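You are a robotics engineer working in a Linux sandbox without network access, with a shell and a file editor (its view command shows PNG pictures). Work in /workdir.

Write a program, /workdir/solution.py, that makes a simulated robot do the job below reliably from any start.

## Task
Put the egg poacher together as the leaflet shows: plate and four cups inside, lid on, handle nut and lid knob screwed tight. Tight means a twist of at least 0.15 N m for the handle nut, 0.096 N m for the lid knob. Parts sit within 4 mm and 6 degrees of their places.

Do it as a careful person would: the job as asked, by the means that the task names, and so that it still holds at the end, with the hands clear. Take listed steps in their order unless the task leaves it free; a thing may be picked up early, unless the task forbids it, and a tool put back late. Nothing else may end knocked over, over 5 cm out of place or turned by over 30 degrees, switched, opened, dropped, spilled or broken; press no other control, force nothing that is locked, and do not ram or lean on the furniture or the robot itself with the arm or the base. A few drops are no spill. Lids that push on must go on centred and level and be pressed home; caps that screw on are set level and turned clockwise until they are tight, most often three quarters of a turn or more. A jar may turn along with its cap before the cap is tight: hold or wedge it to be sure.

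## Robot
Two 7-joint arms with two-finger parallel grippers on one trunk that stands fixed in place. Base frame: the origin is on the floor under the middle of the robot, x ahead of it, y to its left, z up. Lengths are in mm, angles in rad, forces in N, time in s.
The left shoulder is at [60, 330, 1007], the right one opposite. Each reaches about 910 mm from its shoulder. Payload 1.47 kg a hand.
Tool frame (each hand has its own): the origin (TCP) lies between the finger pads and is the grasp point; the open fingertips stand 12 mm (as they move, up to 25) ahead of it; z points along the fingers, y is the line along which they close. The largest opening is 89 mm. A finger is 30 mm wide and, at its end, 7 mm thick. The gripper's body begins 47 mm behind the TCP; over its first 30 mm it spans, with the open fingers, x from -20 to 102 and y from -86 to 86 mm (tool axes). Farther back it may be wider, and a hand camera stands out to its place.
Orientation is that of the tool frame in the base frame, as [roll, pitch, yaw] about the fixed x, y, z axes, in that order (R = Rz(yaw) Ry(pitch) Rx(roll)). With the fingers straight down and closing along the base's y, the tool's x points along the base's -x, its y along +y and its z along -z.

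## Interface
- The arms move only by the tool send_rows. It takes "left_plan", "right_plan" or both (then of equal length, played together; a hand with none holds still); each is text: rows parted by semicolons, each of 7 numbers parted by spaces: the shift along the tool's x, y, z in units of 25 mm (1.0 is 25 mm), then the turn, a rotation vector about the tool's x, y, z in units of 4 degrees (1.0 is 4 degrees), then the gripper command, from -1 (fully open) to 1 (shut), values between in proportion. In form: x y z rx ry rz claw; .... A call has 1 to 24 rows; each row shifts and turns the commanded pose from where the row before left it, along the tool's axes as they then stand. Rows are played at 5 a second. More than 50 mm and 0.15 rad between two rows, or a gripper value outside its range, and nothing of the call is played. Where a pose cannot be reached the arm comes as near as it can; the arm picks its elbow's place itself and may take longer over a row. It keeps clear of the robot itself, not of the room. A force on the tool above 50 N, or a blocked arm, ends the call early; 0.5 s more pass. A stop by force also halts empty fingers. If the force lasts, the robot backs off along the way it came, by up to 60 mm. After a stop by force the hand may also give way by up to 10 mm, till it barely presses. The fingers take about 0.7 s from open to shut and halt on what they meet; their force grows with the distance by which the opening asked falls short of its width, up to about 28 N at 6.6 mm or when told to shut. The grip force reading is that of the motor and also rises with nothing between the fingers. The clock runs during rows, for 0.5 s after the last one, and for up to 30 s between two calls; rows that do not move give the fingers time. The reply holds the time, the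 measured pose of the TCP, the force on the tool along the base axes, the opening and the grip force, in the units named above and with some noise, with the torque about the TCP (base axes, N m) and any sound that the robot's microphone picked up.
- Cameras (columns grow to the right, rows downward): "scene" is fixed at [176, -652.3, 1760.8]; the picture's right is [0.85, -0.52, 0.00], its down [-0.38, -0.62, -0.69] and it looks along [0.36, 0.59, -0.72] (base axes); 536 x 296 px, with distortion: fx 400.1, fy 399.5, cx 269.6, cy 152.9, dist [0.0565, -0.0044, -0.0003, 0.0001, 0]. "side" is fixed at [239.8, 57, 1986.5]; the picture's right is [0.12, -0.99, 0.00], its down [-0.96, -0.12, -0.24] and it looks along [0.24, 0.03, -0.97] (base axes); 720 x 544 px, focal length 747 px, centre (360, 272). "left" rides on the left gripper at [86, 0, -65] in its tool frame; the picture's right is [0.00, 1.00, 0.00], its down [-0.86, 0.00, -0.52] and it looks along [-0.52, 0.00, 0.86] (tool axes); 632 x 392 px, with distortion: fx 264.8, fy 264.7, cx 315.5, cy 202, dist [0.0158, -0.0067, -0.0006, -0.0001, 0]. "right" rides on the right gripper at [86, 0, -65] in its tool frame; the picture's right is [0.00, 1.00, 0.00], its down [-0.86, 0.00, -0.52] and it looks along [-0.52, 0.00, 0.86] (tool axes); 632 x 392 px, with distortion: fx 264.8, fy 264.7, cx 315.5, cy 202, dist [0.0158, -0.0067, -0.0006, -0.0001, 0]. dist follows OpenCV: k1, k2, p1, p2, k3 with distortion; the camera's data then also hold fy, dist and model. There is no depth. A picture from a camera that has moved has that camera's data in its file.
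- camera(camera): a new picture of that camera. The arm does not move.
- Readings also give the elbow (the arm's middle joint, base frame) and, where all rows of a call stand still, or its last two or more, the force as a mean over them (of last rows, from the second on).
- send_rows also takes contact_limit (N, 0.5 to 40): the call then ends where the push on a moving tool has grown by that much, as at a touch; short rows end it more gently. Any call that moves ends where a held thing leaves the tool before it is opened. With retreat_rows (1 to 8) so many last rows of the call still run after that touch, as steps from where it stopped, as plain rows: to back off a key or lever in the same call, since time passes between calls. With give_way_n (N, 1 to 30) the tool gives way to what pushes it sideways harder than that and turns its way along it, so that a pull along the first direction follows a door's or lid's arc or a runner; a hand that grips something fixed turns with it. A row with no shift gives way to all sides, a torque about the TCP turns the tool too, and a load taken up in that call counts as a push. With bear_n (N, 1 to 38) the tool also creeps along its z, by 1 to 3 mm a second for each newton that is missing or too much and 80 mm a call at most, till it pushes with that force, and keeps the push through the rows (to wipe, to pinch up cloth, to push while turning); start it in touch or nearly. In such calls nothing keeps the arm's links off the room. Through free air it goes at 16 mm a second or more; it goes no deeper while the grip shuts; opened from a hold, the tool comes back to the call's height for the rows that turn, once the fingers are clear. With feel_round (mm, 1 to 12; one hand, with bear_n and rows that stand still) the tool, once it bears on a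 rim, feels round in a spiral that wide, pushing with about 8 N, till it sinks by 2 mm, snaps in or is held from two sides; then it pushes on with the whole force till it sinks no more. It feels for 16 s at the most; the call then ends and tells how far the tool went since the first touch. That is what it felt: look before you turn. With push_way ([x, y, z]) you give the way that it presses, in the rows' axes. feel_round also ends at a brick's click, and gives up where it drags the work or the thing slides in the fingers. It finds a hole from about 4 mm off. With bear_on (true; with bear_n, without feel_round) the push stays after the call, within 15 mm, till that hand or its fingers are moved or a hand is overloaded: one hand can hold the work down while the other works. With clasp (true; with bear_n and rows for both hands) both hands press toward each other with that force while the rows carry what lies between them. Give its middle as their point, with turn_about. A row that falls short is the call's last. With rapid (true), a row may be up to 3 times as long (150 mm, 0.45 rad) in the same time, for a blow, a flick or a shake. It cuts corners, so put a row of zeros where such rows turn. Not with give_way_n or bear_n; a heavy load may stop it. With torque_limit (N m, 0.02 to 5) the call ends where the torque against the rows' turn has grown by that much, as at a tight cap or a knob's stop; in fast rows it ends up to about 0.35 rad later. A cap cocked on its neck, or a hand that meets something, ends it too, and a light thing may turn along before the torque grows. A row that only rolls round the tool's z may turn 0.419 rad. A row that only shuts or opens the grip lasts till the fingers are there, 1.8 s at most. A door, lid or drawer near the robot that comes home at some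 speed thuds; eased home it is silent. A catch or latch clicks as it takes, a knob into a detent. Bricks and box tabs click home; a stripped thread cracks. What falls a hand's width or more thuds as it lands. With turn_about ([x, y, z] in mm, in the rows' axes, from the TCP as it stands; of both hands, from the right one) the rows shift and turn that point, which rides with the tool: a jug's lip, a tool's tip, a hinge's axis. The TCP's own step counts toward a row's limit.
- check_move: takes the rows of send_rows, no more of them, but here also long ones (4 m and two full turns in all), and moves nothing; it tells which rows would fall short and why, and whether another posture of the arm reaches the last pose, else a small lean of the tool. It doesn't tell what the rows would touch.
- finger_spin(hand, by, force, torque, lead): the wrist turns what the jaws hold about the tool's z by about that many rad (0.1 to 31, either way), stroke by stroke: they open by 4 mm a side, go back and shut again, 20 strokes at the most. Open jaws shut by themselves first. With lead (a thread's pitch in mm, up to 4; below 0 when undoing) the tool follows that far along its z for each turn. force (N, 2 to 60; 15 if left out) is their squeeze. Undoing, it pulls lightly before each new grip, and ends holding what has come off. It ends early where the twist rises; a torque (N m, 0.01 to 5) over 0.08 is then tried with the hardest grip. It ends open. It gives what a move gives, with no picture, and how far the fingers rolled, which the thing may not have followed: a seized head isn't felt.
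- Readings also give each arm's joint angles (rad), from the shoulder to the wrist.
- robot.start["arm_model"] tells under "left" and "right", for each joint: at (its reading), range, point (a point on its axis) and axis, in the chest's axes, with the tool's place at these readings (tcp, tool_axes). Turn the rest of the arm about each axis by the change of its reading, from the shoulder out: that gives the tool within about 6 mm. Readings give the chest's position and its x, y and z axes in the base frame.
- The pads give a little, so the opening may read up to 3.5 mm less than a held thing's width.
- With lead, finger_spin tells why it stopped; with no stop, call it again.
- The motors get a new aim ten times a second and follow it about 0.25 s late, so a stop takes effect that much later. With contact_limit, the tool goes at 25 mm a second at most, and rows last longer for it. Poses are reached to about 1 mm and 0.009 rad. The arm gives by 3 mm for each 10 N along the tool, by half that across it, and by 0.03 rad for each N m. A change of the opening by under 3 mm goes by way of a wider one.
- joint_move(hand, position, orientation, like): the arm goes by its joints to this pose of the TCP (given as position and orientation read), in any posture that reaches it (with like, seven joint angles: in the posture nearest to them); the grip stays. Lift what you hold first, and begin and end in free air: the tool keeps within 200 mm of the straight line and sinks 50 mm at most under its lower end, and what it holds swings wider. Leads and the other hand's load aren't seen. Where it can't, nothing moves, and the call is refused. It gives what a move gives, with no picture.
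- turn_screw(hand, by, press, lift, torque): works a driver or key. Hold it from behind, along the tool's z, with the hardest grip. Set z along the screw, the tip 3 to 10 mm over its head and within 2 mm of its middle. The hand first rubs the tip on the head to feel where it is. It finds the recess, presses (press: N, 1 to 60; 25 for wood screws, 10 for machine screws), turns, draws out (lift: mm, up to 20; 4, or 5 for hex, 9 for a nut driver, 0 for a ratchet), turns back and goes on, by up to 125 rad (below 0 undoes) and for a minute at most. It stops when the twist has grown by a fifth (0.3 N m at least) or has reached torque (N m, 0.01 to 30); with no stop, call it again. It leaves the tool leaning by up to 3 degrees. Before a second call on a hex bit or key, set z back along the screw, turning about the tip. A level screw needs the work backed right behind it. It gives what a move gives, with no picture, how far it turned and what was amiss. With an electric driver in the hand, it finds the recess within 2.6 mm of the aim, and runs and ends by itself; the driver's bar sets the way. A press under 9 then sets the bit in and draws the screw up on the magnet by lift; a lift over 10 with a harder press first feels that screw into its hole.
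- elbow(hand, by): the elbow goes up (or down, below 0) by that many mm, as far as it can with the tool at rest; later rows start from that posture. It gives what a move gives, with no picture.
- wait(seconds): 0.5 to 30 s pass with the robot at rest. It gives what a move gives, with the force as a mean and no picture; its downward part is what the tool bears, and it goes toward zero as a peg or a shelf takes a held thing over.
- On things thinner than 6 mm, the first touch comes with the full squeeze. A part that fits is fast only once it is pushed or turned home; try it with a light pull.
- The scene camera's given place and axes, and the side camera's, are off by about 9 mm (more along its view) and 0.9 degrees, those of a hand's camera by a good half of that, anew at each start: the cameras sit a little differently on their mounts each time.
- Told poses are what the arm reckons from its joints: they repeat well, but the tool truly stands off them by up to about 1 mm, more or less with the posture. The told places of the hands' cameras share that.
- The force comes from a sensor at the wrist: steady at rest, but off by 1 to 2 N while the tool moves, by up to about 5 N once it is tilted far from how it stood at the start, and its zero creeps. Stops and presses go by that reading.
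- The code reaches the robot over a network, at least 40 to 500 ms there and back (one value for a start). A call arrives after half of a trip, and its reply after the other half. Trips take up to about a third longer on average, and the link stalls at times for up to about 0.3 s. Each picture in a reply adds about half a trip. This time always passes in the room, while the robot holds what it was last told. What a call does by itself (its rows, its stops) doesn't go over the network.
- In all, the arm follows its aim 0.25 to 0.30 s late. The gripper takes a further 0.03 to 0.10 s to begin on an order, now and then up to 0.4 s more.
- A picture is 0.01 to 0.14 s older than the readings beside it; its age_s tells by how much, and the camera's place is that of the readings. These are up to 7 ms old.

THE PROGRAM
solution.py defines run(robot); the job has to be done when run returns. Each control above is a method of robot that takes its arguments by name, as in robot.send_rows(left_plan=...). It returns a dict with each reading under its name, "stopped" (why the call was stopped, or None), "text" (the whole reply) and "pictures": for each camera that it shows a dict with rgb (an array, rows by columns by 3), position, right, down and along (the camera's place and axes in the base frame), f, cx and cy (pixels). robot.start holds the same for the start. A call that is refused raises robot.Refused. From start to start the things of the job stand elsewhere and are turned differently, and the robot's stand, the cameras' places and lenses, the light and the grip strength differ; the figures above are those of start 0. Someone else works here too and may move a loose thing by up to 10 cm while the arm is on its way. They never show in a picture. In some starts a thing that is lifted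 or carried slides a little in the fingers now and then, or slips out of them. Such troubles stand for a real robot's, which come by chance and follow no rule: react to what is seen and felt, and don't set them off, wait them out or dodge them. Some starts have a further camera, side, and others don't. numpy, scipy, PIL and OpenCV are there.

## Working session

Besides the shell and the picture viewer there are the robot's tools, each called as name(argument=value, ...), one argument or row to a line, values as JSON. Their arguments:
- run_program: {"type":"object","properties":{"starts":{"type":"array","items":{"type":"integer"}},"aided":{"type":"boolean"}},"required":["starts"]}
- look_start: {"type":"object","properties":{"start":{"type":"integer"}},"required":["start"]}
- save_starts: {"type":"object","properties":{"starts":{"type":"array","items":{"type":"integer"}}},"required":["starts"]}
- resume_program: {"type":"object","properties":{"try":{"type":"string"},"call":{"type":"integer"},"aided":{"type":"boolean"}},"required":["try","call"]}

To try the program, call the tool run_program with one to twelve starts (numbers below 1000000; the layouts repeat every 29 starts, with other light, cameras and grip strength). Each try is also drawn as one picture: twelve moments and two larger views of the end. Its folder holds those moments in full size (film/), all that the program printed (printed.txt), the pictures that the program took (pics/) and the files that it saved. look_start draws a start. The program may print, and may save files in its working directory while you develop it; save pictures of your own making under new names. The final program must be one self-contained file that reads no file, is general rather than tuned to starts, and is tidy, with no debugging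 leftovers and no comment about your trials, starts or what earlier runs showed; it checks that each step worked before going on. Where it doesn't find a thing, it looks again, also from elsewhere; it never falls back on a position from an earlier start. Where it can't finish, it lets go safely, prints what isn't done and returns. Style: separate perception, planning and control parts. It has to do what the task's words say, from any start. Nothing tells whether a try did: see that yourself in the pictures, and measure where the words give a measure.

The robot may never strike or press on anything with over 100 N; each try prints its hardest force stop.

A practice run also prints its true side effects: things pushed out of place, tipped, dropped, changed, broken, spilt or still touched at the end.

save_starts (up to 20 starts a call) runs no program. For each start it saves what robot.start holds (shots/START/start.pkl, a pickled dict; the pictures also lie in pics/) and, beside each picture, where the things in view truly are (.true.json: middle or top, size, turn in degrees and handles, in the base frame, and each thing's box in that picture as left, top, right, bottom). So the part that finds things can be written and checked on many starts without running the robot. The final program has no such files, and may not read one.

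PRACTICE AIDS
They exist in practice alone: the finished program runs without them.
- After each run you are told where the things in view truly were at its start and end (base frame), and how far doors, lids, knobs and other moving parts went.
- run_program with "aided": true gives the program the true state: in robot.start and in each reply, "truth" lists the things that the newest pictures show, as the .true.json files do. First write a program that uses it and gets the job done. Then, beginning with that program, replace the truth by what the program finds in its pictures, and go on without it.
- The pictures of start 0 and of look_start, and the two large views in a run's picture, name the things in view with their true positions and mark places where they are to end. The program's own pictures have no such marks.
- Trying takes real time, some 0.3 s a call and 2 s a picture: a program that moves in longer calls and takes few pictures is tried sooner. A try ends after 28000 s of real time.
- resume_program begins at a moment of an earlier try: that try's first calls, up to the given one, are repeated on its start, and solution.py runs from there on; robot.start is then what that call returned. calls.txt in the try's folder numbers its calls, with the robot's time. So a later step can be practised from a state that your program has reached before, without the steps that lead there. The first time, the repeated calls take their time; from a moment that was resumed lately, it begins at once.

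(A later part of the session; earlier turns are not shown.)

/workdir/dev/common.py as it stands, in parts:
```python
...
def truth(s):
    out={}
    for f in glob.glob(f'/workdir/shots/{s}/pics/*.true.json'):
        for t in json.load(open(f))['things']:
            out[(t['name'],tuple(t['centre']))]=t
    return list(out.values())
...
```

```bash
cd /workdir/dev; cat parts/00_head.py parts/04_solids.py parts/05_models.py
```

```text
"""Assembles the egg poacher as its leaflet shows, with two arms and their hand cameras."""
import itertools
from dataclasses import dataclass, field

import cv2
import numpy as np
from scipy import ndimage
from scipy.optimize import least_squares
from scipy.spatial.transform import Rotation

# ======================================================================================
# Geometry (mm and rad, base frame unless stated)
# ======================================================================================

X, Y, Z = np.eye(3)
DEG = np.pi / 180
SIDES = ("left", "right")


def norm(v):
    return np.linalg.norm(v, axis=-1)


def unit(v):
    v = np.asarray(v, float)
    return v / np.maximum(norm(v), 1e-12)[..., None]


def wrap(angle, period=2 * np.pi):
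    return (angle + period / 2) % period - period / 2


def azimuth(v):
    return np.arctan2(v[..., 1], v[..., 0])


def towards(angle):
    """Level unit vector(s) with that azimuth."""
    return np.stack([np.cos(angle), np.sin(angle), np.zeros_like(angle, float)], -1)


def rotation(vector):
    return cv2.Rodrigues(np.asarray(vector, float))[0]


def rotvec(matrix):
    return Rotation.from_matrix(matrix).as_rotvec()


def swing(a, b):
    """Rotation vector of the shortest turn from direction a to direction b."""
    axis = np.cross(a, b)
    if norm(axis) < 1e-9 and a @ b < 0:
        return unit(np.cross(a, X if abs(a[0]) < 0.9 else Y)) * np.pi
    return unit(axis) * np.arctan2(norm(axis), a @ b)


class Pose:
    """A rigid frame: origin p and axes in the columns of R."""

    def __init__(self, p=(0, 0, 0), R=np.eye(3)):
        self.p, self.R = np.array(p, float), np.array(R, float)

    @classmethod
    def upright(cls, p, yaw=0.0):
        return cls(p, rotation(Z * yaw))

    def __matmul__(self, other):
        if isinstance(other, Pose):
            return Pose(self.p + self.R @ other.p, self.R @ other.R)
        return self.p + np.asarray(other, float) @ self.R.T

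    def inverse(self):
        return Pose(-self.p @ self.R, self.R.T)

    def shifted(self, shift):
        return Pose(self.p + shift, self.R)

    def at_height(self, z):
        return Pose([self.p[0], self.p[1], z], self.R)

    def turned(self, vector, about=None):
        about = self.p if about is None else about
        turn = rotation(vector)
        return Pose(about + turn @ (self.p - about), turn @ self.R)

    def angle_to(self, other):
        return norm(rotvec(self.R.T @ other.R))

    x = property(lambda self: self.R[:, 0])
    y = property(lambda self: self.R[:, 1])
    z = property(lambda self: self.R[:, 2])
    yaw = property(lambda self: azimuth(self.x))
    tilt = property(lambda self: np.arccos(np.clip(self.R[2, 2], -1, 1)))


def tool_axes(heading, lean=(0, 0, 0)):
    """Fingers down with the camera on the side of `heading`, then leant by a rotation vector."""
    return rotation(lean) @ rotation(Z * heading) @ np.diag([1.0, -1.0, -1.0])


def heading_and_lean(axes):
    lean = swing(-Z, axes[:, 2])
    return azimuth(rotation(-lean) @ axes[:, 0]), lean


def lean_towards(direction, angle):
    """The lean that makes the fingers point that much along a level direction."""
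    return unit(np.cross(-Z, direction)) * angle
# ======================================================================================
# Shapes of the parts and of the hand
# ======================================================================================

class Round:
    """A solid turned about its z from a profile of (radius, z) points that runs anticlockwise."""

    CELL = 0.25

    def __init__(self, *profile, frame=Pose()):
        self.profile, self.frame = np.array(profile, float), frame
        self.normals = unit(np.roll(self.profile, -1, 0) - self.profile)[:, ::-1] * [1, -1]
        self.low = np.array([0, self.profile[:, 1].min() - 1])
        cells = np.int32(np.round((self.profile - self.low) / self.CELL))
        self.section = cv2.fillPoly(np.zeros(cells.max(0)[::-1] + 3, np.uint8), [cells], 1)

    def _radius(self, points):
        return np.hypot(points[..., 0], points[..., 1])

    def _ring(self, radius, spacing):
        """Points round the axis, and the outward direction at each."""
        outward = towards(np.linspace(0, 2 * np.pi, max(12, int(2 * np.pi * radius / spacing)), endpoint=False))
        return radius * outward, outward

    def _flanks(self, start, normal, eye):
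        """Directions from the axis (per unit of radius) in which a band of the surface shows an edge."""
        cosine = (normal @ start - normal[1] * eye[2]) / (normal[0] * np.hypot(*eye[:2]) + 1e-9)
        return towards(azimuth(eye) + np.arccos(cosine) * np.array([1, -1])) if abs(cosine) < 1 else []

    def contains(self, points):
        local = self.frame.inverse() @ points
        rows = np.clip((local[..., 2] - self.low[1]) / self.CELL + 0.5, 0, self.section.shape[0] - 1)
        columns = np.minimum(self._radius(local) / self.CELL + 0.5, self.section.shape[1] - 1)
        return self.section[rows.astype(int), columns.astype(int)] > 0

    def edges(self, eye, spacing):
        """Points and tangents of the creases and outlines that face the eye."""
        eye, points, tangents = self.frame.inverse() @ eye, [], []
        for start, end, before, after in zip(self.profile, np.roll(self.profile, -1, 0),
                                             np.roll(self.normals, 1, 0), self.normals):
            if start[0] > 0:
                ring, outward = self._ring(start[0], spacing)
                ring = ring + start[1] * Z
                first, second = (((n[0] * outward + n[1] * Z) * (eye - ring)).sum(1) > 0 for n in (before, after))
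                shown = first | second if before @ after < 0.8 else first ^ second
                points.append(ring[shown])
                tangents.append(outward[shown] @ [Y, -X, Z])
            count = max(1, round(norm(end - start) / spacing))
            for direction in self._flanks(start, after, eye) if start[1] != end[1] and start[0] + end[0] else []:
                a, b = start[0] * direction + start[1] * Z, end[0] * direction + end[1] * Z
                points.append(a + np.outer((np.arange(count) + 0.5) / count, b - a))
                tangents.append(np.tile(unit(b - a), (count, 1)))
        return self.frame @ np.vstack(points), np.vstack(tangents) @ self.frame.R.T

    def surface(self, spacing):
        stations = [np.linspace(a, b, int(norm(b - a) / spacing) + 1, endpoint=False)
                    for a, b in zip(self.profile, np.roll(self.profile, -1, 0))]
        return self.frame @ np.vstack([self._ring(r, spacing)[0] + z * Z for r, z in np.vstack(stations) if r > 0])


class Square(Round):
    """The same with a rectangular section: the radius is its half length, times `aspect` its half width."""

    def __init__(self, *profile, frame=Pose(), aspect=1.0):
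        super().__init__(*profile, frame=frame)
        self.corners = np.array([(1, -aspect, 0), (1, aspect, 0), (-1, aspect, 0), (-1, -aspect, 0)])

    def _radius(self, points):
        return np.maximum(abs(points[..., 0]), abs(points[..., 1]) / self.corners[1, 1])

    def _ring(self, radius, spacing):
        sides = []
        for a, b in zip(radius * self.corners, radius * np.roll(self.corners, -1, 0)):
            count = max(2, round(norm(b - a) / spacing))
            sides.append(a + np.outer((np.arange(count) + 0.5) / count, b - a))
        return np.vstack(sides), np.repeat([X, Y, -X, -Y], [len(side) for side in sides], 0)

    def _flanks(self, start, normal, eye):
        return self.corners


def block(x, half_width, z):
    """A box over the spans x and z, centred on y = 0."""
    half = (x[1] - x[0]) / 2
    return Square((0, z[0]), (half, z[0]), (half, z[1]), (0, z[1]),
                  frame=Pose((x[0] + half, 0, 0)), aspect=half_width / half)


class Shape:
    """A part as a union of solids, in a frame whose z is up once it is fitted."""

    def __init__(self, name, spacing, *solids):
        self.name, self.spacing, self.solids = name, spacing, solids
        self.surface = np.vstack([solid.surface(5.0) for solid in solids])
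        low, high = self.surface.min(0), self.surface.max(0)
        self.middle, self.span = (low + high) / 2, norm(high - low)

    def contains(self, points):
        return np.any([solid.contains(points) for solid in self.solids], 0)

    def edges(self, eye):
        """Points and tangents of the edges that are in plain sight of the eye (own frame)."""
        points, tangents = (np.vstack(v) for v in zip(*(s.edges(eye, self.spacing) for s in self.solids)))
        sight = points[:, None] + np.geomspace(1.2, self.span, 40)[:, None] * unit(eye - points)[:, None]
        free = ~self.contains(sight).any(1)
        return points[free], tangents[free]
USUAL_BOARD_HEIGHT = 750.0
BOARD_HALF = np.array([150.0, 420.0])
CAMERA_ON_TOOL = Pose((86, 0, -65), rotation(-31.14 * DEG * Y) @ rotation(90 * DEG * Z))
FINGER_OFFSET = np.array([0, 0.4, 0])
OPEN_FINGER_EDGES = np.array([[(-14.8, 44.45, 5), (-14.8, 44.45, -16)], [(10, 44.45, 11), (-10, 44.45, 11)],
                              [(16, 51.05, 7), (16, 51.05, -3)], [(14, 50, 11.7), (14, 47, 11.7)]])


def tip_reach(opening):
    """How far the fingertips stand ahead of the TCP; they swing on 55 mm links."""
    return np.sqrt(55.0 ** 2 - (opening / 2 - 8.1) ** 2) - 29.5


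def finger_outlines(opening):
    """Corner points (tool frame) of convex pieces that cover the fingers in a hand camera's picture."""
    tip, pieces = tip_reach(opening), []
    for sign in (1, -1):
        for stations in (((0, 0, 8), (34, 0, 13)), ((32, -1, 13), (38, -4, 25), (60, -22, 30))):
            pieces.append(np.array([(x, sign * (opening / 2 + y), tip - back)
                                    for back, *span in stations for y in span for x in (-16, 16)]))
    return pieces
```

```bash
cd /workdir/dev; cat parts/10_view.py parts/11_fit.py
```

```text
# ======================================================================================
# Perception
# ======================================================================================

def pose_from(change):
    return Pose(change[:3], rotation(change[3:6]))


class View:
    """A hand camera's picture with the place it was taken from."""

    def __init__(self, picture, opening, mount=np.zeros(6)):
        self.rgb = cv2.GaussianBlur(picture["rgb"].astype(np.float32), (0, 0), 0.7)
        self.focal = np.array([picture["f"], picture.get("fy", picture["f"])])
        self.centre = np.array([picture["cx"], picture["cy"]])
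        self.distortion = np.array(picture.get("dist", np.zeros(5)), float)
        axes = np.array([picture["right"], picture["down"], picture["along"]]).T
        self.told = Pose(picture["position"], Rotation.from_matrix(axes).as_matrix())
        self.tool, self.opening = self.told @ CAMERA_ON_TOOL.inverse(), opening
        self._fields = {}
        self.remount(mount)

    def remount(self, mount):
        """Applies the camera's measured offset from its told place."""
        self.camera = self.told @ pose_from(mount)
        self.clear = np.ones(self.rgb.shape[:2], np.uint8)
        for corners in finger_outlines(self.opening):
            cv2.fillConvexPoly(self.clear, cv2.convexHull(np.int32(self.project(self.tool @ corners))), 0)
        self.clear = cv2.erode(self.clear, np.ones((7, 7), np.uint8), borderValue=0)

    def project(self, points, camera=None):
        camera = camera or self.camera
        local = (points - camera.p) @ camera.R
        x, y = np.moveaxis(np.clip(local[..., :2] / np.maximum(local[..., 2:], 1), -1.6, 1.6), -1, 0)
        k1, k2, p1, p2, k3 = self.distortion
        r2 = x * x + y * y
        gain = 1 + r2 * (k1 + r2 * (k2 + r2 * k3))
        return self.centre + self.focal * np.stack([x * gain + 2 * p1 * x * y + p2 * (r2 + 2 * x * x),
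                                                    y * gain + 2 * p2 * x * y + p1 * (r2 + 2 * y * y)], -1)

    def sample(self, image, pixels):
        """Values at pixel positions; zero outside the picture."""
        grid = np.float32(pixels).reshape(len(pixels), -1, 2)
        return cv2.remap(image, grid, None, cv2.INTER_LINEAR).reshape(pixels.shape[:-1] + image.shape[2:])

    def shows(self, pixels):
        return self.sample(self.clear, pixels) > 0

    def across(self, points, tangents):
        """The pixels of edge points, and the picture's unit normals to the edge there."""
        pixels = self.project(points)
        along = unit(self.project(points + 0.5 * tangents) - pixels)
        return pixels, along[..., ::-1] * [1, -1]

    def profiles(self, pixels, normals, offsets):
        """Colours along the normals, averaged over three pixels of the edge."""
        line = pixels[:, None] + offsets[:, None] * normals[:, None]
        along = normals[:, None, ::-1] * [-1, 1]
        return sum(self.sample(self.rgb, line + k * along) for k in (-1, 0, 1)) / 3

    def edge_field(self, blur):
        """Thin edges of any contrast, as vectors of twice their normal's angle; widened by `blur`."""
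        if blur not in self._fields and blur:
            self._fields[blur] = cv2.GaussianBlur(self.edge_field(0), (0, 0), blur) * np.float32(np.hypot(1, blur))
        elif blur not in self._fields:
            root = np.sqrt(self.rgb + 10)
            du, dv = (cv2.Sobel(root, -1, *order) / 8 for order in ((1, 0), (0, 1)))
            uu, vv, uv = ((a * b).sum(2) for a, b in ((du, du), (dv, dv), (du, dv)))
            power = uu + vv
            crest = power / (cv2.dilate(power, np.ones((3, 3))) + 1e-9)
            weight = crest / (power + 0.01 + 4 * np.median(power))
            self._fields[0] = np.float32(np.dstack([(uu - vv) * weight, 2 * uv * weight]))
        return self._fields[blur]


def refined_peaks(values, index):
    """The sub-sample place of each row's peak at that index."""
    rows, index = np.arange(len(values)), np.clip(index, 1, values.shape[1] - 2)
    before, at, after = (values[rows, index + k] for k in (-1, 0, 1))
    return index + np.clip(0.5 * (after - before) / np.maximum(2 * at - before - after, 1e-6), -1, 1)


def warmth(rgb):
    """Above 0.2 on wood, below 0 on the blue board."""
    return (rgb[..., 0] - rgb[..., 2]) / (rgb[..., 0] + rgb[..., 2] + 10)


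class Grid:
    """A level raster over the counter; its rows run along x."""

    def __init__(self, low, high, step):
        self.step = step
        self.xy = np.stack(np.meshgrid(*(np.arange(a, b, step) for a, b in zip(low, high)), indexing="ij"), -1)

    def points(self, z):
        return np.dstack([self.xy, np.broadcast_to(z, self.xy.shape[:2])])

    def average(self, views, measure, z):
        """The mean over the views of a measure of their pictures, and how many views saw each cell."""
        total, count = 0.0, 0.0
        for view in views:
            pixels = view.project(self.points(z))
            shown = view.shows(pixels)
            total, count = total + shown * view.sample(np.float32(measure(view)), pixels), count + shown
        return np.float32(total / np.maximum(count, 1)), count


def find_board(views):
    """Rough pose of the board's top: the place where blue fills its outline and wood borders it."""
    grid = Grid((200, -900), (1150, 900), 6)
    blue, _ = grid.average(views, lambda v: 1.0 * (warmth(v.rgb) < -0.03) - (warmth(v.rgb) > 0.2), USUAL_BOARD_HEIGHT)
    window = Grid((-510, -510), (511, 511), 6).points(0)
    best = (-np.inf, None)
    for yaw in np.arange(-90, 90, 2) * DEG:
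        outside = (abs(window @ rotation(Z * yaw))[..., :2] - BOARD_HALF).max(-1)
        match = cv2.filter2D(blue, -1, np.float32(np.sign(-outside) * (abs(outside) < 36)), borderType=cv2.BORDER_CONSTANT)
        if match.max() > best[0]:
            best = (match.max(), Pose.upright(grid.points(USUAL_BOARD_HEIGHT).reshape(-1, 3)[match.argmax()], yaw))
    return best[1]


def board_edges(view, board, reach):
    """Points of the board's top edge (its own frame), with the pixel and normal of the step to wood."""
    points, outward = [], []
    for axis, sign in itertools.product((0, 1), (1, -1)):
        run = np.arange(20 - BOARD_HALF[1 - axis], BOARD_HALF[1 - axis] - 20, 5)
        points += [sign * BOARD_HALF[axis] * np.eye(3)[axis] + np.outer(run, np.eye(3)[1 - axis])]
        outward += [np.tile(sign * np.eye(3)[axis], (len(run), 1))]
    points, outward = np.vstack(points), np.vstack(outward) @ board.R.T
    pixels, normals = view.across(board @ points, np.cross(outward, Z))
    offsets = np.arange(-reach - 4, reach + 4.1, 0.5)
    colours = view.profiles(pixels, normals, offsets)
    blueness = colours[..., 2] - 0.45 * colours[..., 0]
    step = blueness[:, 7:-9] - blueness[:, 9:-7]
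    index, rows = step.argmax(1), np.arange(len(step))
    found = pixels + (0.5 * refined_peaks(step, index) - reach)[:, None] * normals
    good = (view.shows(found) & (warmth(colours[rows, index]) < 0) & (warmth(colours[rows, index + 16]) > 0.2)
            & (((view.camera.p - board @ points) * outward).sum(1) < 0))
    return points[good], found[good], normals[good]


def finger_edges(view, reach):
    """Points of the open fingers' outline (tool frame), with the pixel and normal of the edge seen."""
    lines = np.array([line * [1, sign, 1] + FINGER_OFFSET for line in OPEN_FINGER_EDGES for sign in (1, -1)])
    points = np.linspace(lines[:, 0], lines[:, 1], 8).reshape(-1, 3)
    tangents = np.tile(unit(lines[:, 1] - lines[:, 0]), (8, 1))
    pixels, normals = view.across(view.tool @ points, tangents @ view.tool.R.T)
    colours = view.profiles(pixels, normals, np.arange(-reach - 0.5, reach + 0.6, 0.5))
    step = norm(colours[:, 2:] - colours[:, :-2])
    found = pixels + (0.5 * refined_peaks(step, step.argmax(1)) - reach)[:, None] * normals
    good = (step.max(1) > 12) & (pixels[:, 1] < len(view.rgb) - reach - 3)
    return points[good], found[good], normals[good]


def calibrate(views, board):
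    """One camera's offset on its mount, the board's pose and the pixel misses that remain.

    The views differ in heading only, which ties the camera to the tool's axis; the open
    fingers tie it along that axis.
    """
    spread = np.array([6, 6, 6, 0.01, 0.01, 0.01, 30, 30, 30, 0.003, 0.003, 0.05])
    guess = np.zeros(12)
    for board_reach, finger_reach in ((24, 0), (10, 0), (5, 30), (4, 10), (3, 3)):
        on_board = [board_edges(view, board @ pose_from(guess[6:]), board_reach) for view in views]
        on_fingers = [finger_edges(view, finger_reach) for view in views if finger_reach]

        def misses(x):
            frames = [board @ pose_from(x[6:])] * len(views) + [view.tool for view in views]
            return np.concatenate([
                ((view.project(frame @ points, view.told @ pose_from(x)) - found) * normals).sum(1)
                for view, frame, (points, found, normals) in zip(2 * views, frames, on_board + on_fingers)])

        guess = robust_solution(misses, guess, spread, max(board_reach, finger_reach) / 8)
        for view in views:
            view.remount(guess[:6])
    return guess[:6], board @ pose_from(guess[6:]), misses(guess)


def robust_solution(misses, guess, spread, scale, rounds=4):
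    """Gauss-Newton on pixel misses with outliers played down, and a prior of that spread about zero."""
    for _ in range(rounds):
        miss = misses(guess)
        slopes = np.array([misses(guess + 1e-3 * d) - miss for d in np.diag(spread)]) / 1e-3
        weighted = slopes / (1 + (miss / scale) ** 2)
        guess = guess - spread * np.linalg.solve(weighted @ slopes.T + np.eye(len(guess)),
                                                 weighted @ miss + guess / spread)
    return guess
def edge_scores(view, points, tangents, shifts, blur):
    """How well edge points lie on the picture's edges, for each set of pixel shifts; 1 at best."""
    pixels, normals = view.across(points, tangents)
    doubled = np.float32(np.stack([normals[:, 0] ** 2 - normals[:, 1] ** 2, 2 * normals.prod(1)], -1))
    return np.einsum("hnk,nk->hn", view.sample(view.edge_field(blur), np.float32(pixels) + shifts), doubled)


def visible_edges(view, shape, pose):
    points, tangents = shape.edges(pose.inverse() @ view.camera.p)
    shown = view.shows(view.project(pose @ points))
    return pose @ points[shown], tangents[shown] @ pose.R.T


def match(views, shape, pose):
    """The share of the shape's edges that the views show at that pose."""
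    edges = [(view, *visible_edges(view, shape, pose)) for view in views]
    scores = [edge_scores(*seen, np.zeros((1, 1, 2)), 0)[0] for seen in edges if len(seen[1])]
    return sum(s.sum() for s in scores) / (sum(len(s) for s in scores) + 10)


def nearest_edges(view, points, tangents, reach):
    """Which edge points have an edge of the picture near them, with its pixel and normal."""
    pixels, normals = view.across(points, tangents)
    offsets = np.arange(-reach - 0.5, reach + 0.6, 0.5)
    colours = view.profiles(pixels, normals, offsets)
    step = norm(colours[:, 2:] - colours[:, :-2])
    peaks = np.zeros_like(step)
    peaks[:, 1:-1] = step[:, 1:-1] * (step[:, 1:-1] >= np.maximum(step[:, 2:], step[:, :-2]))
    index = (np.sqrt(peaks) / (1 + (offsets[1:-1] / (0.6 * reach)) ** 2)).argmax(1)
    good = peaks[np.arange(len(index)), index] > 4
    found = pixels + (0.5 * refined_peaks(step, index) - reach)[:, None] * normals
    return points[good], found[good], normals[good]


class Fit:
    """Fits a shape to the edges in some views, starting from a guessed pose.

    `spread` tells how unsure the guess is: three shifts (mm) and three turns (degrees) along
    and about the axes of `frame`, which is by default level and at the shape's middle.
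    """

    def __init__(self, views, shape, guess, spread, frame=None):
        self.views, self.shape, self.guess = views, shape, guess
        self.frame = frame or Pose(guess @ shape.middle)
        self.spread = np.maximum(spread, 0.01) * np.repeat([1, DEG], 3)
        self.change = np.zeros(6)

    def _motion(self, change):
        return self.frame @ pose_from(change) @ self.frame.inverse()

    @property
    def pose(self):
        return self._motion(self.change) @ self.guess

    @property
    def score(self):
        return match(self.views, self.shape, self.pose)

    def _edges(self):
        edges = [(view, *visible_edges(view, self.shape, self.pose)) for view in self.views]
        return [seen for seen in edges if len(seen[1]) > 3]

    def search(self, blurs=(3, 2, 1, 1, 0), tries=400):
        """Tries random changes, ever closer round the best ones and on ever sharper edges."""
        random, factor = np.random.default_rng(0), np.diag(self.spread)
        for blur in blurs:
            steps = random.standard_normal((tries, 6)) @ factor.T
            steps[0] = 0
            total, count = np.zeros(tries), 1
            undo = self._motion(self.change).inverse()
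            nudges = [self._motion(self.change + 1e-3 * d) @ undo for d in np.eye(6)]
            for view, points, tangents in self._edges():
                slopes = np.array([view.project(nudge @ points) for nudge in nudges]) - view.project(points)
                shifts = np.tensordot(np.float32(steps), np.float32(slopes / 1e-3), 1)
                total, count = total + edge_scores(view, points, tangents, shifts, blur).sum(1), count + len(points)
            merit = total / count - 0.002 * (((self.change + steps) / self.spread) ** 2).sum(1)
            best = steps[np.argsort(-merit)[:tries // 16]]
            self.change = self.change + best[0]
            best = (best - best[0]) / self.spread
            factor = self.spread[:, None] * np.linalg.cholesky(0.6 * best.T @ best / len(best) + 1e-3 * np.eye(6))
        return self

    def polish(self, reaches=(2.5, 2.0)):
        """Draws the shape onto the nearest edges, to a fraction of a pixel."""
        for reach in reaches:
            undo = self._motion(self.change).inverse()
            seen = [(view, *nearest_edges(view, points, tangents, reach)) for view, points, tangents in self._edges()]

            def misses(change):
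                motion = self._motion(change) @ undo
                return np.concatenate([np.zeros(0)] + [((view.project(motion @ points) - found) * normals).sum(1)
                                                       for view, points, found, normals in seen]) / 2

            self.change = robust_solution(misses, self.change, self.spread, reach / 8, rounds=3)
        return self
```

```bash
cd /workdir/dev; cat parts/20_kin.py parts/30_control.py exp/util.py exp/e1.py common.py build.py
```

```text
class Kinematics:
    """One arm's chain, for judging reach and choosing postures."""

    def __init__(self, model, chest):
        self.zero = np.array(model["at"])
        self.limits = np.array(model["range"])
        self.points = chest @ np.array(model["point"])
        self.axes = unit(np.array(model["axis"]) @ chest.R.T)
        self.tool = chest @ Pose(model["tcp"], np.array(model["tool_axes"]).T)
        self.shoulder = self.points[0]

    def forward(self, angles):
        """The tool's pose, and a point on and the direction of each joint's axis."""
        turn, shift = np.eye(3), np.zeros(3)
        points, axes = np.empty((7, 3)), np.empty((7, 3))
        for i in range(7):
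            points[i], axes[i] = turn @ self.points[i] + shift, turn @ self.axes[i]
            turn = turn @ rotation(self.axes[i] * (angles[i] - self.zero[i]))
            shift = points[i] - turn @ self.points[i]
        return Pose(shift, turn) @ self.tool, points, axes

    def bearing(self, point):
        return azimuth(point - self.shoulder)

    def twist(self, pose):
        """The tool's heading from straight away from the shoulder; about the last joint's angle."""
        return wrap(heading_and_lean(pose.R)[0] - self.bearing(pose.p))

    def path(self, start, goal, steps):
        """Poses on a straight line, turning the way round that the wrist can follow."""
        leans = [heading_and_lean(pose.R)[1] for pose in (start, goal)]
        headings = [self.twist(pose) + self.bearing(pose.p) for pose in (start, goal)]
        return [Pose(start.p + t * (goal.p - start.p),
                     tool_axes(headings[0] + t * (headings[1] - headings[0]),
                               leans[0] + t * (leans[1] - leans[0])))
                for t in np.arange(1, steps + 1) / steps]

    def _step(self, angles, goal):
        tool, points, axes = self.forward(angles)
        miss = np.r_[(goal.p - tool.p) / 300, cv2.Rodrigues(goal.R @ tool.R.T)[0].ravel()]
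        jacobian = np.vstack([np.cross(axes, tool.p - points).T / 300, axes.T])
        weighted = jacobian * [1, 1, 0.15, 1, 1, 1, 1]
        change = weighted.T @ np.linalg.solve(jacobian @ weighted.T + 2e-3 * np.eye(6), miss)
        change *= min(1.0, 0.5 / max(abs(change).max(), 1e-9))
        return np.clip(angles + change, self.limits[:, 0] + 0.3, self.limits[:, 1] - 0.3), norm(miss)

    def posture(self, goal):
        """Joint angles with the elbow up that reach the pose with room to spare, or None."""
        angles = np.array([0, 0, 0, 1.6, 0, 1.5, 0.0])
        angles[0] = self.bearing(goal.p - 250 * goal.z) * np.sign(self.axes[0, 2])
        for pose in self.path(self.forward(angles)[0], goal, 6):
            angles, _ = self._step(angles, pose)
        for _ in range(14):
            angles, miss = self._step(angles, goal)
            if miss < 2e-3:
                return angles if abs(angles[2]) < 0.9 else None
        return None
class Trouble(Exception):
    """A step did not work out."""


class Link:
    """The robot with its newest readings."""

    def __init__(self, robot):
        self.robot, self.readings = robot, dict(robot.start)

    def call(self, control, **arguments):
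        try:
            reply = getattr(self.robot, control)(**arguments)
        except self.robot.Refused as refusal:
            raise Trouble(f"{control} was refused: {refusal}") from refusal
        self.readings.update(reply)
        return reply


class Arm:
    """Moves one arm and its gripper."""

    FULL_OPENING = 89.0

    def __init__(self, link, side):
        self.link, self.side = link, side
        chest = Pose(link.readings["chest position"], np.array(link.readings["chest axes"]).T)
        self.chain = Kinematics(link.readings["arm_model"][side], chest)
        self.aim, self.asked_opening = self.pose, self.FULL_OPENING

    def _reading(self, name):
        return np.array(self.link.readings[f"{self.side}_{name}"], float)

    @property
    def pose(self):
        return Pose(self._reading("position"),
                    Rotation.from_euler("xyz", self._reading("orientation")).as_matrix())

    opening = property(lambda self: float(self._reading("opening")))
    force = property(lambda self: self._reading("ft_force"))
    torque = property(lambda self: self._reading("wrist_torque"))
    angles = property(lambda self: self._reading("joint angles"))

    def _rows(self, poses):
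        claw = np.clip(1 - 2 * self.asked_opening / self.FULL_OPENING, -1, 1)
        steps = [a.inverse() @ b for a, b in zip([self.aim] + poses, poses)]
        return ";".join(" ".join(f"{v:.5f}" for v in (*step.p / 25, *rotvec(step.R) / (4 * DEG), claw))
                        for step in steps)

    def play(self, poses, **options):
        """Sends the tool through the poses, one row each, and gives the last reply."""
        for i in range(0, len(poses), 24):
            batch = poses[i:i + 24]
            reply = self.link.call("send_rows", **{f"{self.side}_plan": self._rows(batch)}, **options)
            strayed = norm(self.pose.p - batch[-1].p) > 6 or self.pose.angle_to(batch[-1]) > 3 * DEG
            self.aim = self.pose if reply["stopped"] or strayed or "bear_n" in options else batch[-1]
            if reply["stopped"] or strayed:
                break
        return reply

    def line(self, goal, step=35.0, turn_step=0.14):
        fine = [self.aim] + self.chain.path(self.aim, goal, 12)
        turn = 12 * max(a.angle_to(b) for a, b in zip(fine, fine[1:]))
        steps = int(np.ceil(max(norm(goal.p - self.aim.p) / step, turn / turn_step, 1)))
        return self.chain.path(self.aim, goal, steps)

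    def move(self, goal, step=35.0, turn_step=0.14, rest=False, **options):
        """Goes straight to a pose; tells whether it got there."""
        reply = self.play(self.line(goal, step, turn_step) + [goal] * rest, **options)
        return not reply["stopped"] and self.aim is goal

    def settle(self, goal, tolerance=0.4, tries=4):
        """Works off the joints' dead band until the measured pose is the goal."""
        for _ in range(tries):
            miss, turn = goal.p - self.pose.p, rotvec(goal.R @ self.pose.R.T)
            if norm(miss[:2]) < tolerance and abs(miss[2]) < 1 and norm(turn) < 0.4 * DEG:
                break
            self.play([self.aim.shifted(0.8 * miss).turned(0.6 * turn)])

    def jump(self, goal):
        """Goes by the joints into the preferred posture for a pose high above the work."""
        angles = self.chain.posture(goal)
        if angles is None:
            raise Trouble(f"the {self.side} arm has no posture for a pose")
        self.link.call("joint_move", hand=self.side, position=goal.p.tolist(), like=angles.tolist(),
                       orientation=Rotation.from_matrix(goal.R).as_euler("xyz").tolist())
        self.aim = self.pose

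    def set_opening(self, opening):
        self.asked_opening = opening
        self.play([self.aim])
        return self.opening

    def picture(self):
        return self.link.call("camera", camera=self.side)["pictures"][self.side]
import pickle
np.set_printoptions(suppress=True,precision=2,linewidth=200)
CAM=Pose([86,0,-65],np.array([[0,1,0],[-.8554,0,-.518],[-.518,0,.8554]]).T)
def campose(arm,pt,d,twist,pitch):
    """camera d from pt; pitch>0 makes camera look more steeply"""
    pt=np.array(pt,float); h=arm.chain.bearing(pt)+twist*DEG
    R=tool_axes(h,lean_towards(towards(h),pitch*DEG))
    return Pose(pt-R@CAM.z*d-R@CAM.p,R)
SHOTS=[]
def shot(arm,tag):
    p=arm.picture(); p['tool']=(arm.pose.p,arm.pose.R); p['opening']=arm.opening; p['side']=arm.side; p['tag']=tag
    SHOTS.append(p); return p
def dump(extra=None):
    pickle.dump({'shots':SHOTS,'extra':extra},open('shots.pkl','wb'))
def run(robot):
    link=Link(robot); A={s:Arm(link,s) for s in SIDES}
    T=robot.start['truth']
    sg={'left':1,'right':-1}
    for s,a in A.items():
        a.move(a.aim.at_height(1130))
    for s,a in A.items():
        R=tool_axes(0,lean_towards(X,31*DEG))
        a.jump(Pose(np.array([610,sg[s]*290,1220])-R@CAM.p,R)); a.play([a.aim])
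        shot(a,'survey'); T=T+link.readings['truth']
    T=list({(t['name'],tuple(t['centre'])):t for t in T}.values())
    get=lambda n:[np.array(t['centre']) for t in T if t['name']==n]
    b=get('blue prep board')[0]
    for s,a in A.items():
        p=np.array([b[0]-50,b[1]+sg[s]*300,1000])
        for tw in (-130,-45,45,130):
            print(a.move(Pose(p,tool_axes(a.chain.bearing(p)+tw*DEG)),rest=True),a.angles); shot(a,'cal')
    for s,a in A.items():
        home=Pose([400,sg[s]*450,1050],tool_axes(0)); a.move(home)
    for s,a in A.items():
        items=[]
        for t in T:
            n=t['name']; c=np.array(t['centre'])
            if n=='poacher pan':
                items+=[('pan',c+[0,26,25],250),('stud',c+[0,-102,30],165)]
            elif n in('pan handle','egg cup','handle nut','lid knob','cup plate','poacher lid') and (c[1]>0)==(s=='left'):
                items.append((n,c,{'pan handle':200,'cup plate':230,'poacher lid':230}.get(n,185)))
        for n,c,d in items:
            k=0
            for tw,pi in ((-70,15),(70,15),(0,25),(-35,30),(35,30),(0,45)):
                P=campose(a,c,d,tw,pi)
                if c[0]>b[0]+100 and abs(c[1]-b[1])<300 and pi<20: continue
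                if a.chain.posture(P) is None or k>=2: continue
                P.p[2]=max(P.p[2],865)
                ok=a.move(P,rest=True); k+=1
                if not ok: print('FAIL',n,tw,link.readings['stopped'],a.angles)
                shot(a,(n,c))
        a.move(a.aim.at_height(950))
        a.move(Pose([400,sg[s]*450,1050],tool_axes(0)))
    dump(T)
import pickle, json, glob, numpy as np
def load(s):
    return pickle.load(open(f'/workdir/shots/{s}/start.pkl','rb'))
def truth(s):
    out={}
    for f in glob.glob(f'/workdir/shots/{s}/pics/*.true.json'):
        for t in json.load(open(f))['things']:
            out[(t['name'],tuple(t['centre']))]=t
    return list(out.values())
def shots(s,run='005'):
    d=pickle.load(open(f'/workdir/runs/{run}_start{s}/shots.pkl','rb')); return d['shots'],d['extra']
S5=[1,2,3,4,18,19,20,25,26,28]
np.set_printoptions(suppress=True,precision=2,linewidth=200)
def mkview(p,mount=np.zeros(6)):
    import lib
    v=lib.View(p,p['opening'],mount); v.tag=p['tag']; v.side=p['side']; v.raw=p['rgb']; return v
import cv2
def views5(s):
    C=pickle.load(open('/workdir/dev/cal5.pkl','rb')); S,T=shots(s)
    return [mkview(p,C[s,p['side']]) for p in S],T
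def zoom(v,centre,half,size=450,pts=(),gain=1,lines=(),col=(0,0,255)):
    """crop round pixel (or 3D point, half in mm) with 3D points overlaid; BGR"""
    centre=np.array(centre,float)
    if len(centre)==3:
        half=half*265/((centre-v.camera.p)@v.camera.z); centre=v.project(centre)
    k=size/(2*half); M=np.array([[k,0,size/2-k*centre[0]],[0,k,size/2-k*centre[1]]])
    im=cv2.warpAffine(v.raw[...,::-1].copy(),M,(size,size),flags=cv2.INTER_CUBIC)
    if gain!=1: im=np.uint8(255*(im/255.)**(1/gain))
    if len(pts):
        for u in v.project(np.array(pts,float))*k+M[:,2]: cv2.circle(im,tuple(np.int32(u*8)),7,col,-1,cv2.LINE_AA,3)
    for l in lines:
        cv2.polylines(im,[np.int32((v.project(np.array(l,float))*k+M[:,2])*8)],False,(0,255,0),1,cv2.LINE_AA,3)
    return im
import glob,sys
s='\n\n'.join(open(f).read() for f in sorted(glob.glob('/workdir/dev/parts/*.py')))
open('/workdir/dev/lib.py','w').write(s)
for f in sys.argv[1:]: s+='\n\n'+open(f).read()
open('/workdir/solution.py','w').write(s)
```

```bash
cd /workdir/dev; cat t_shape.py; python3 -c "
from common import *
for t in truth(3): print(t)
"; ls ../runs/005_start3 ../runs/005_start3/film
```

```text
import sys
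from lib import *; from common import *; from mont import mont
ALONG_X=Pose(R=rotation(90*DEG*Y))
M={
'handle nut':(dict(r=6.5,h1=5,h2=6.5,R=10.7,H=15,a=3),lambda r,h1,h2,R,H,a:Shape('nut',1.5,Round((a,0),(r,0),(r,h1),(R,h2),(R,H),(a,H)))),
'lid knob':(dict(r=11,h1=14,h2=17,R=18.4,h3=27,a=3),lambda r,h1,h2,R,h3,a:Shape('knob',2,Round((0,12),(a,12),(a,0),(r,0),(r,h1),(R,h2),(R,h3),(10,29.3),(0,30)))),
'egg cup':(dict(r=17.5,r2=23.5,h1=27,h2=30,R=28,ri=21.5,t0=26,t1=30,w=8,H=46),lambda r,r2,h1,h2,R,ri,t0,t1,w,H:Shape('cup',2.5,Round((0,0),(r,0),(r2,h1),(R,h1),(R,h2),(ri,h2),(r-2,2),(0,2)),block((t0,t1),w,(h1,H)))),
'cup plate':(dict(R=85,t=2,p=6,H=23,d=49,a=25),lambda R,t,p,H,d,a:Shape('plate',4,Round((0,0),(R,0),(R,t),(p,t),(p,H),(0,H)),*[Round((a,t-.01),(a+.01,t),(a,t+.01),frame=Pose(d*towards((45+90*k)*DEG))) for k in range(4)])),
'poacher lid':(dict(R=89,h1=6,h2=9,r2=77,h3=14,b=10,h4=26,h5=41,s=3,H=52),lambda R,h1,h2,r2,h3,b,h4,h5,s,H:Shape('lid',3,Round((0,0),(83,0),(83,h1),(R,h1),(R,h2),(r2,h3),(r2,h3-1),(b,h4),(b,h5),(s,h5),(s,H),(0,H)))),
'pan':(dict(r0=82,h1=45,R=89.5,H=76,ri=86,rl=79,h2=47,e=141,w=11,z0=58,z1=63,c=128,b=6,z2=76,z3=92),lambda r0,h1,R,H,ri,rl,h2,e,w,z0,z1,c,b,z2,z3:Shape('pan',3,Round((0,0),(r0,0),(r0,h1),(R,h1),(R,H),(ri,H),(ri,h2),(rl,h2),(rl,4),(0,4)),block((89,e),w,(z0,z1)),block((c-b,c+b),b,(z1,z2)),Round((0,z2),(3,z2),(3,z3),(0,z3),frame=Pose((c,0,0))))),
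'pan handle':(dict(e=13,a=6.4,c=8,z0=-8,z1=8,n=7,n0=-5,n1=5,x0=40,x1=48,x2=160,x3=168,ra=8.5,rb=11.2,rc=12,rd=8),lambda e,a,c,z0,z1,n,n0,n1,x0,x1,x2,x3,ra,rb,rc,rd:Shape('handle',2,Square((c,z0),(e,z0),(e,z1),(a,z1),(a,z0+2)),block((e,x0),n,(n0,n1)),Round((0,x0),(ra,x0),(rb,x1),(rc,x2),(rd,x3),(0,x3),frame=ALONG_X))),
}
name=sys.argv[1]; par,mk=M[name]; par.update(eval('dict(%s)'%(sys.argv[2] if len(sys.argv)>2 else '')))
sh=mk(**par); items=[]
for s in S5:
    V,T=views5(s)
    for t in T:
        if t['name']!={'pan':'poacher pan'}.get(name,name): continue
        c=np.array(t['centre'])
        vs=[v for v in V if not isinstance(v.tag,str) and (v.tag[0]==name and norm(v.tag[1]-c)<1 or name=='pan' and v.tag[0] in('pan','stud') and v.side=='right')]
        if len(vs)<2 or (name=='egg cup' and t['tilt']==0 and len(items)%3): continue
        H=[]
        for az in (np.arange(0,360,30) if t['tilt'] not in(0,180) and name!='pan handle' else [t['yaw'],t['yaw']+180]):
            for yaw in (np.arange(0,360,30) if name=='egg cup' else [t['yaw']]):
                R=rotation(towards(az*DEG)*t['tilt']*DEG)@rotation(Z*yaw*DEG); H.append(Pose(c-R@sh.middle,R))
        H.sort(key=lambda p:-sum(edge_scores(v,*visible_edges(v,sh,p),np.zeros((1,1,2)),3).mean() for v in vs))
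        k=8 if t['tilt'] not in (0,180) else .2
        f=max((Fit(vs,sh,p,[2,2,1.5,k,k,8]).search().polish() for p in H[:5]),key=lambda f:f.score)
        items.append([vs,f.pose,t,s])
keys=list(par)
def tot(vs,m,p): return sum((edge_scores(v,*e,np.zeros((1,1,2)),0)-.15).sum() for v in vs for e in [visible_edges(v,m,p)] if len(e[0]))
extra=[]
for vs,p,t,s in items[:12]:
    V,T=views5(s); c=p@sh.middle
    V=[v for v in V if v.side==vs[0].side and v.shows(v.project(p@sh.surface[::7])).mean()>.9 and norm(v.camera.p-c)<330 and unit(v.camera.p-c)[2]<.88]
    V.sort(key=lambda v:unit(v.camera.p-c)[2])
    for v in V[:2]: extra.append([[v],Fit([v],sh,p,[.7,.7,.3,0,0,0]).search((1,0)).polish().pose])
print(len(items),len(extra))
for it in range(4):
    # dimension-wise line search on the edge score, then refit of the poses
    for k in keys:
        ds=np.array([0,-2,-1,1,2])*(.7 if it<2 else .25)
        sc=[np.mean([tot(i[0],m,i[1]) for i in items+extra]) for m in [mk(**{**par,k:par[k]+d}) for d in ds]]
        if k not in('H',) or name=='pan': par[k]=round(float(par[k]+ds[np.argmax(sc)]),2)
    sh=mk(**par)
    for i in extra: i[1]=Fit(i[0],sh,i[1],[.5,.5,.2,0,0,0]).polish().pose
    for i in items:
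        k=3 if i[2]['tilt'] not in (0,180) else .2
        i[1]=Fit(i[0],sh,i[1],[1,1,1,k,k,3]).polish().pose
print(name,par); print('scores',np.array([match(vs,sh,p) for vs,p,_,_ in items])); print('centre err',np.mean([p@sh.middle-t['centre'] for _,p,t,_ in items],0),np.std([p@sh.middle-t['centre'] for _,p,t,_ in items],0))
items.sort(key=lambda i:-i[2]['tilt'])
pickle.dump([(i[3],i[2],i[1].p,i[1].R) for i in items],open('/workdir/dev/fit_%s.pkl'%sh.name,'wb'))
ims=[zoom(i[0][k%len(i[0])],i[1]@(sh.middle if name!='pan handle' else np.array([30,0,0])),sh.span*(.5 if name!='pan handle' else .3),380,pts=visible_edges(i[0][k%len(i[0])],sh,i[1])[0]) for k,i in enumerate(items[:2]+extra[:6:2])]
mont(ims,'/tmp/s_%s.png'%sh.name,5,380)
{'name': 'pan handle', 'centre': [500.0, -257.0, 770.0], 'size': [181.0, 26.0, 24.0], 'yaw': -90.0, 'tilt': 0, 'foot_top_z': [758.0, 782.0], 'box': [-13, 154, 87, 174]}
{'name': 'cup plate', 'centre': [540.0, 198.0, 761.0], 'size': [170.0, 170.0, 23.0], 'yaw': -90.0, 'tilt': 0, 'foot_top_z': [750.0, 773.0], 'box': [274, 132, 381, 228]}
{'name': 'egg cup', 'centre': [424.0, -16.0, 767.0], 'size': [56.0, 59.0, 46.0], 'yaw': 91.0, 'tilt': 18, 'foot_top_z': [736.0, 798.0], 'box': [143, 86, 190, 134]}
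{'name': 'egg cup', 'centre': [595.0, -416.0, 763.0], 'size': [56.0, 59.0, 46.0], 'yaw': -169.0, 'tilt': 0, 'foot_top_z': [740.0, 786.0]}
{'name': 'egg cup', 'centre': [614.0, -296.0, 773.0], 'size': [56.0, 59.0, 46.0], 'yaw': 56.0, 'tilt': 0, 'foot_top_z': [750.0, 796.0], 'box': [10, 212, 56, 243]}
{'name': 'egg cup', 'centre': [410.0, -235.0, 763.0], 'size': [56.0, 59.0, 46.0], 'yaw': -133.0, 'tilt': 0, 'foot_top_z': [740.0, 786.0], 'box': [-13, 75, 32, 123]}
{'name': 'poacher lid', 'centre': [649.0, 352.0, 776.0], 'size': [178.0, 178.0, 52.0], 'yaw': -90.0, 'tilt': 0, 'foot_top_z': [750.0, 802.0], 'box': [361, 196, 466, 277]}
{'name': 'handle nut', 'centre': [727.0, 62.0, 757.0], 'size': [22.0, 22.0, 15.0], 'yaw': 109.0, 'tilt': 0, 'foot_top_z': [750.0, 765.0], 'box': [249, 265, 262, 278]}
{'name': 'lid knob', 'centre': [672.0, 196.0, 765.0], 'size': [38.0, 38.0, 30.0], 'yaw': -99.0, 'tilt': 0, 'foot_top_z': [750.0, 780.0], 'box': [314, 242, 335, 265]}
{'name': 'poacher pan', 'centre': [595.0, -21.0, 796.0], 'size': [231.0, 179.0, 92.0], 'yaw': -90.0, 'tilt': 0, 'foot_top_z': [750.0, 842.0], 'box': [101, 170, 262, 282]}
{'name': 'blue prep board', 'centre': [595.0, 30.0, 751.0], 'size': [840.0, 300.0, 22.0], 'yaw': -90.0, 'tilt': 0, 'foot_top_z': [740.0, 762.0], 'box': [-13, 121, 504, 276]}
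../runs/005_start3:
calls.txt
film
film.png
pics
printed.txt
shots.pkl
solution.py

../runs/005_start3/film:
00_0s.png
01_12s.png
02_26s.png
03_40s.png
04_56s.png
05_71s.png
06_92s.png
07_105s.png
08_124s.png
09_143s.png
10_161s.png
11_170s.png
```

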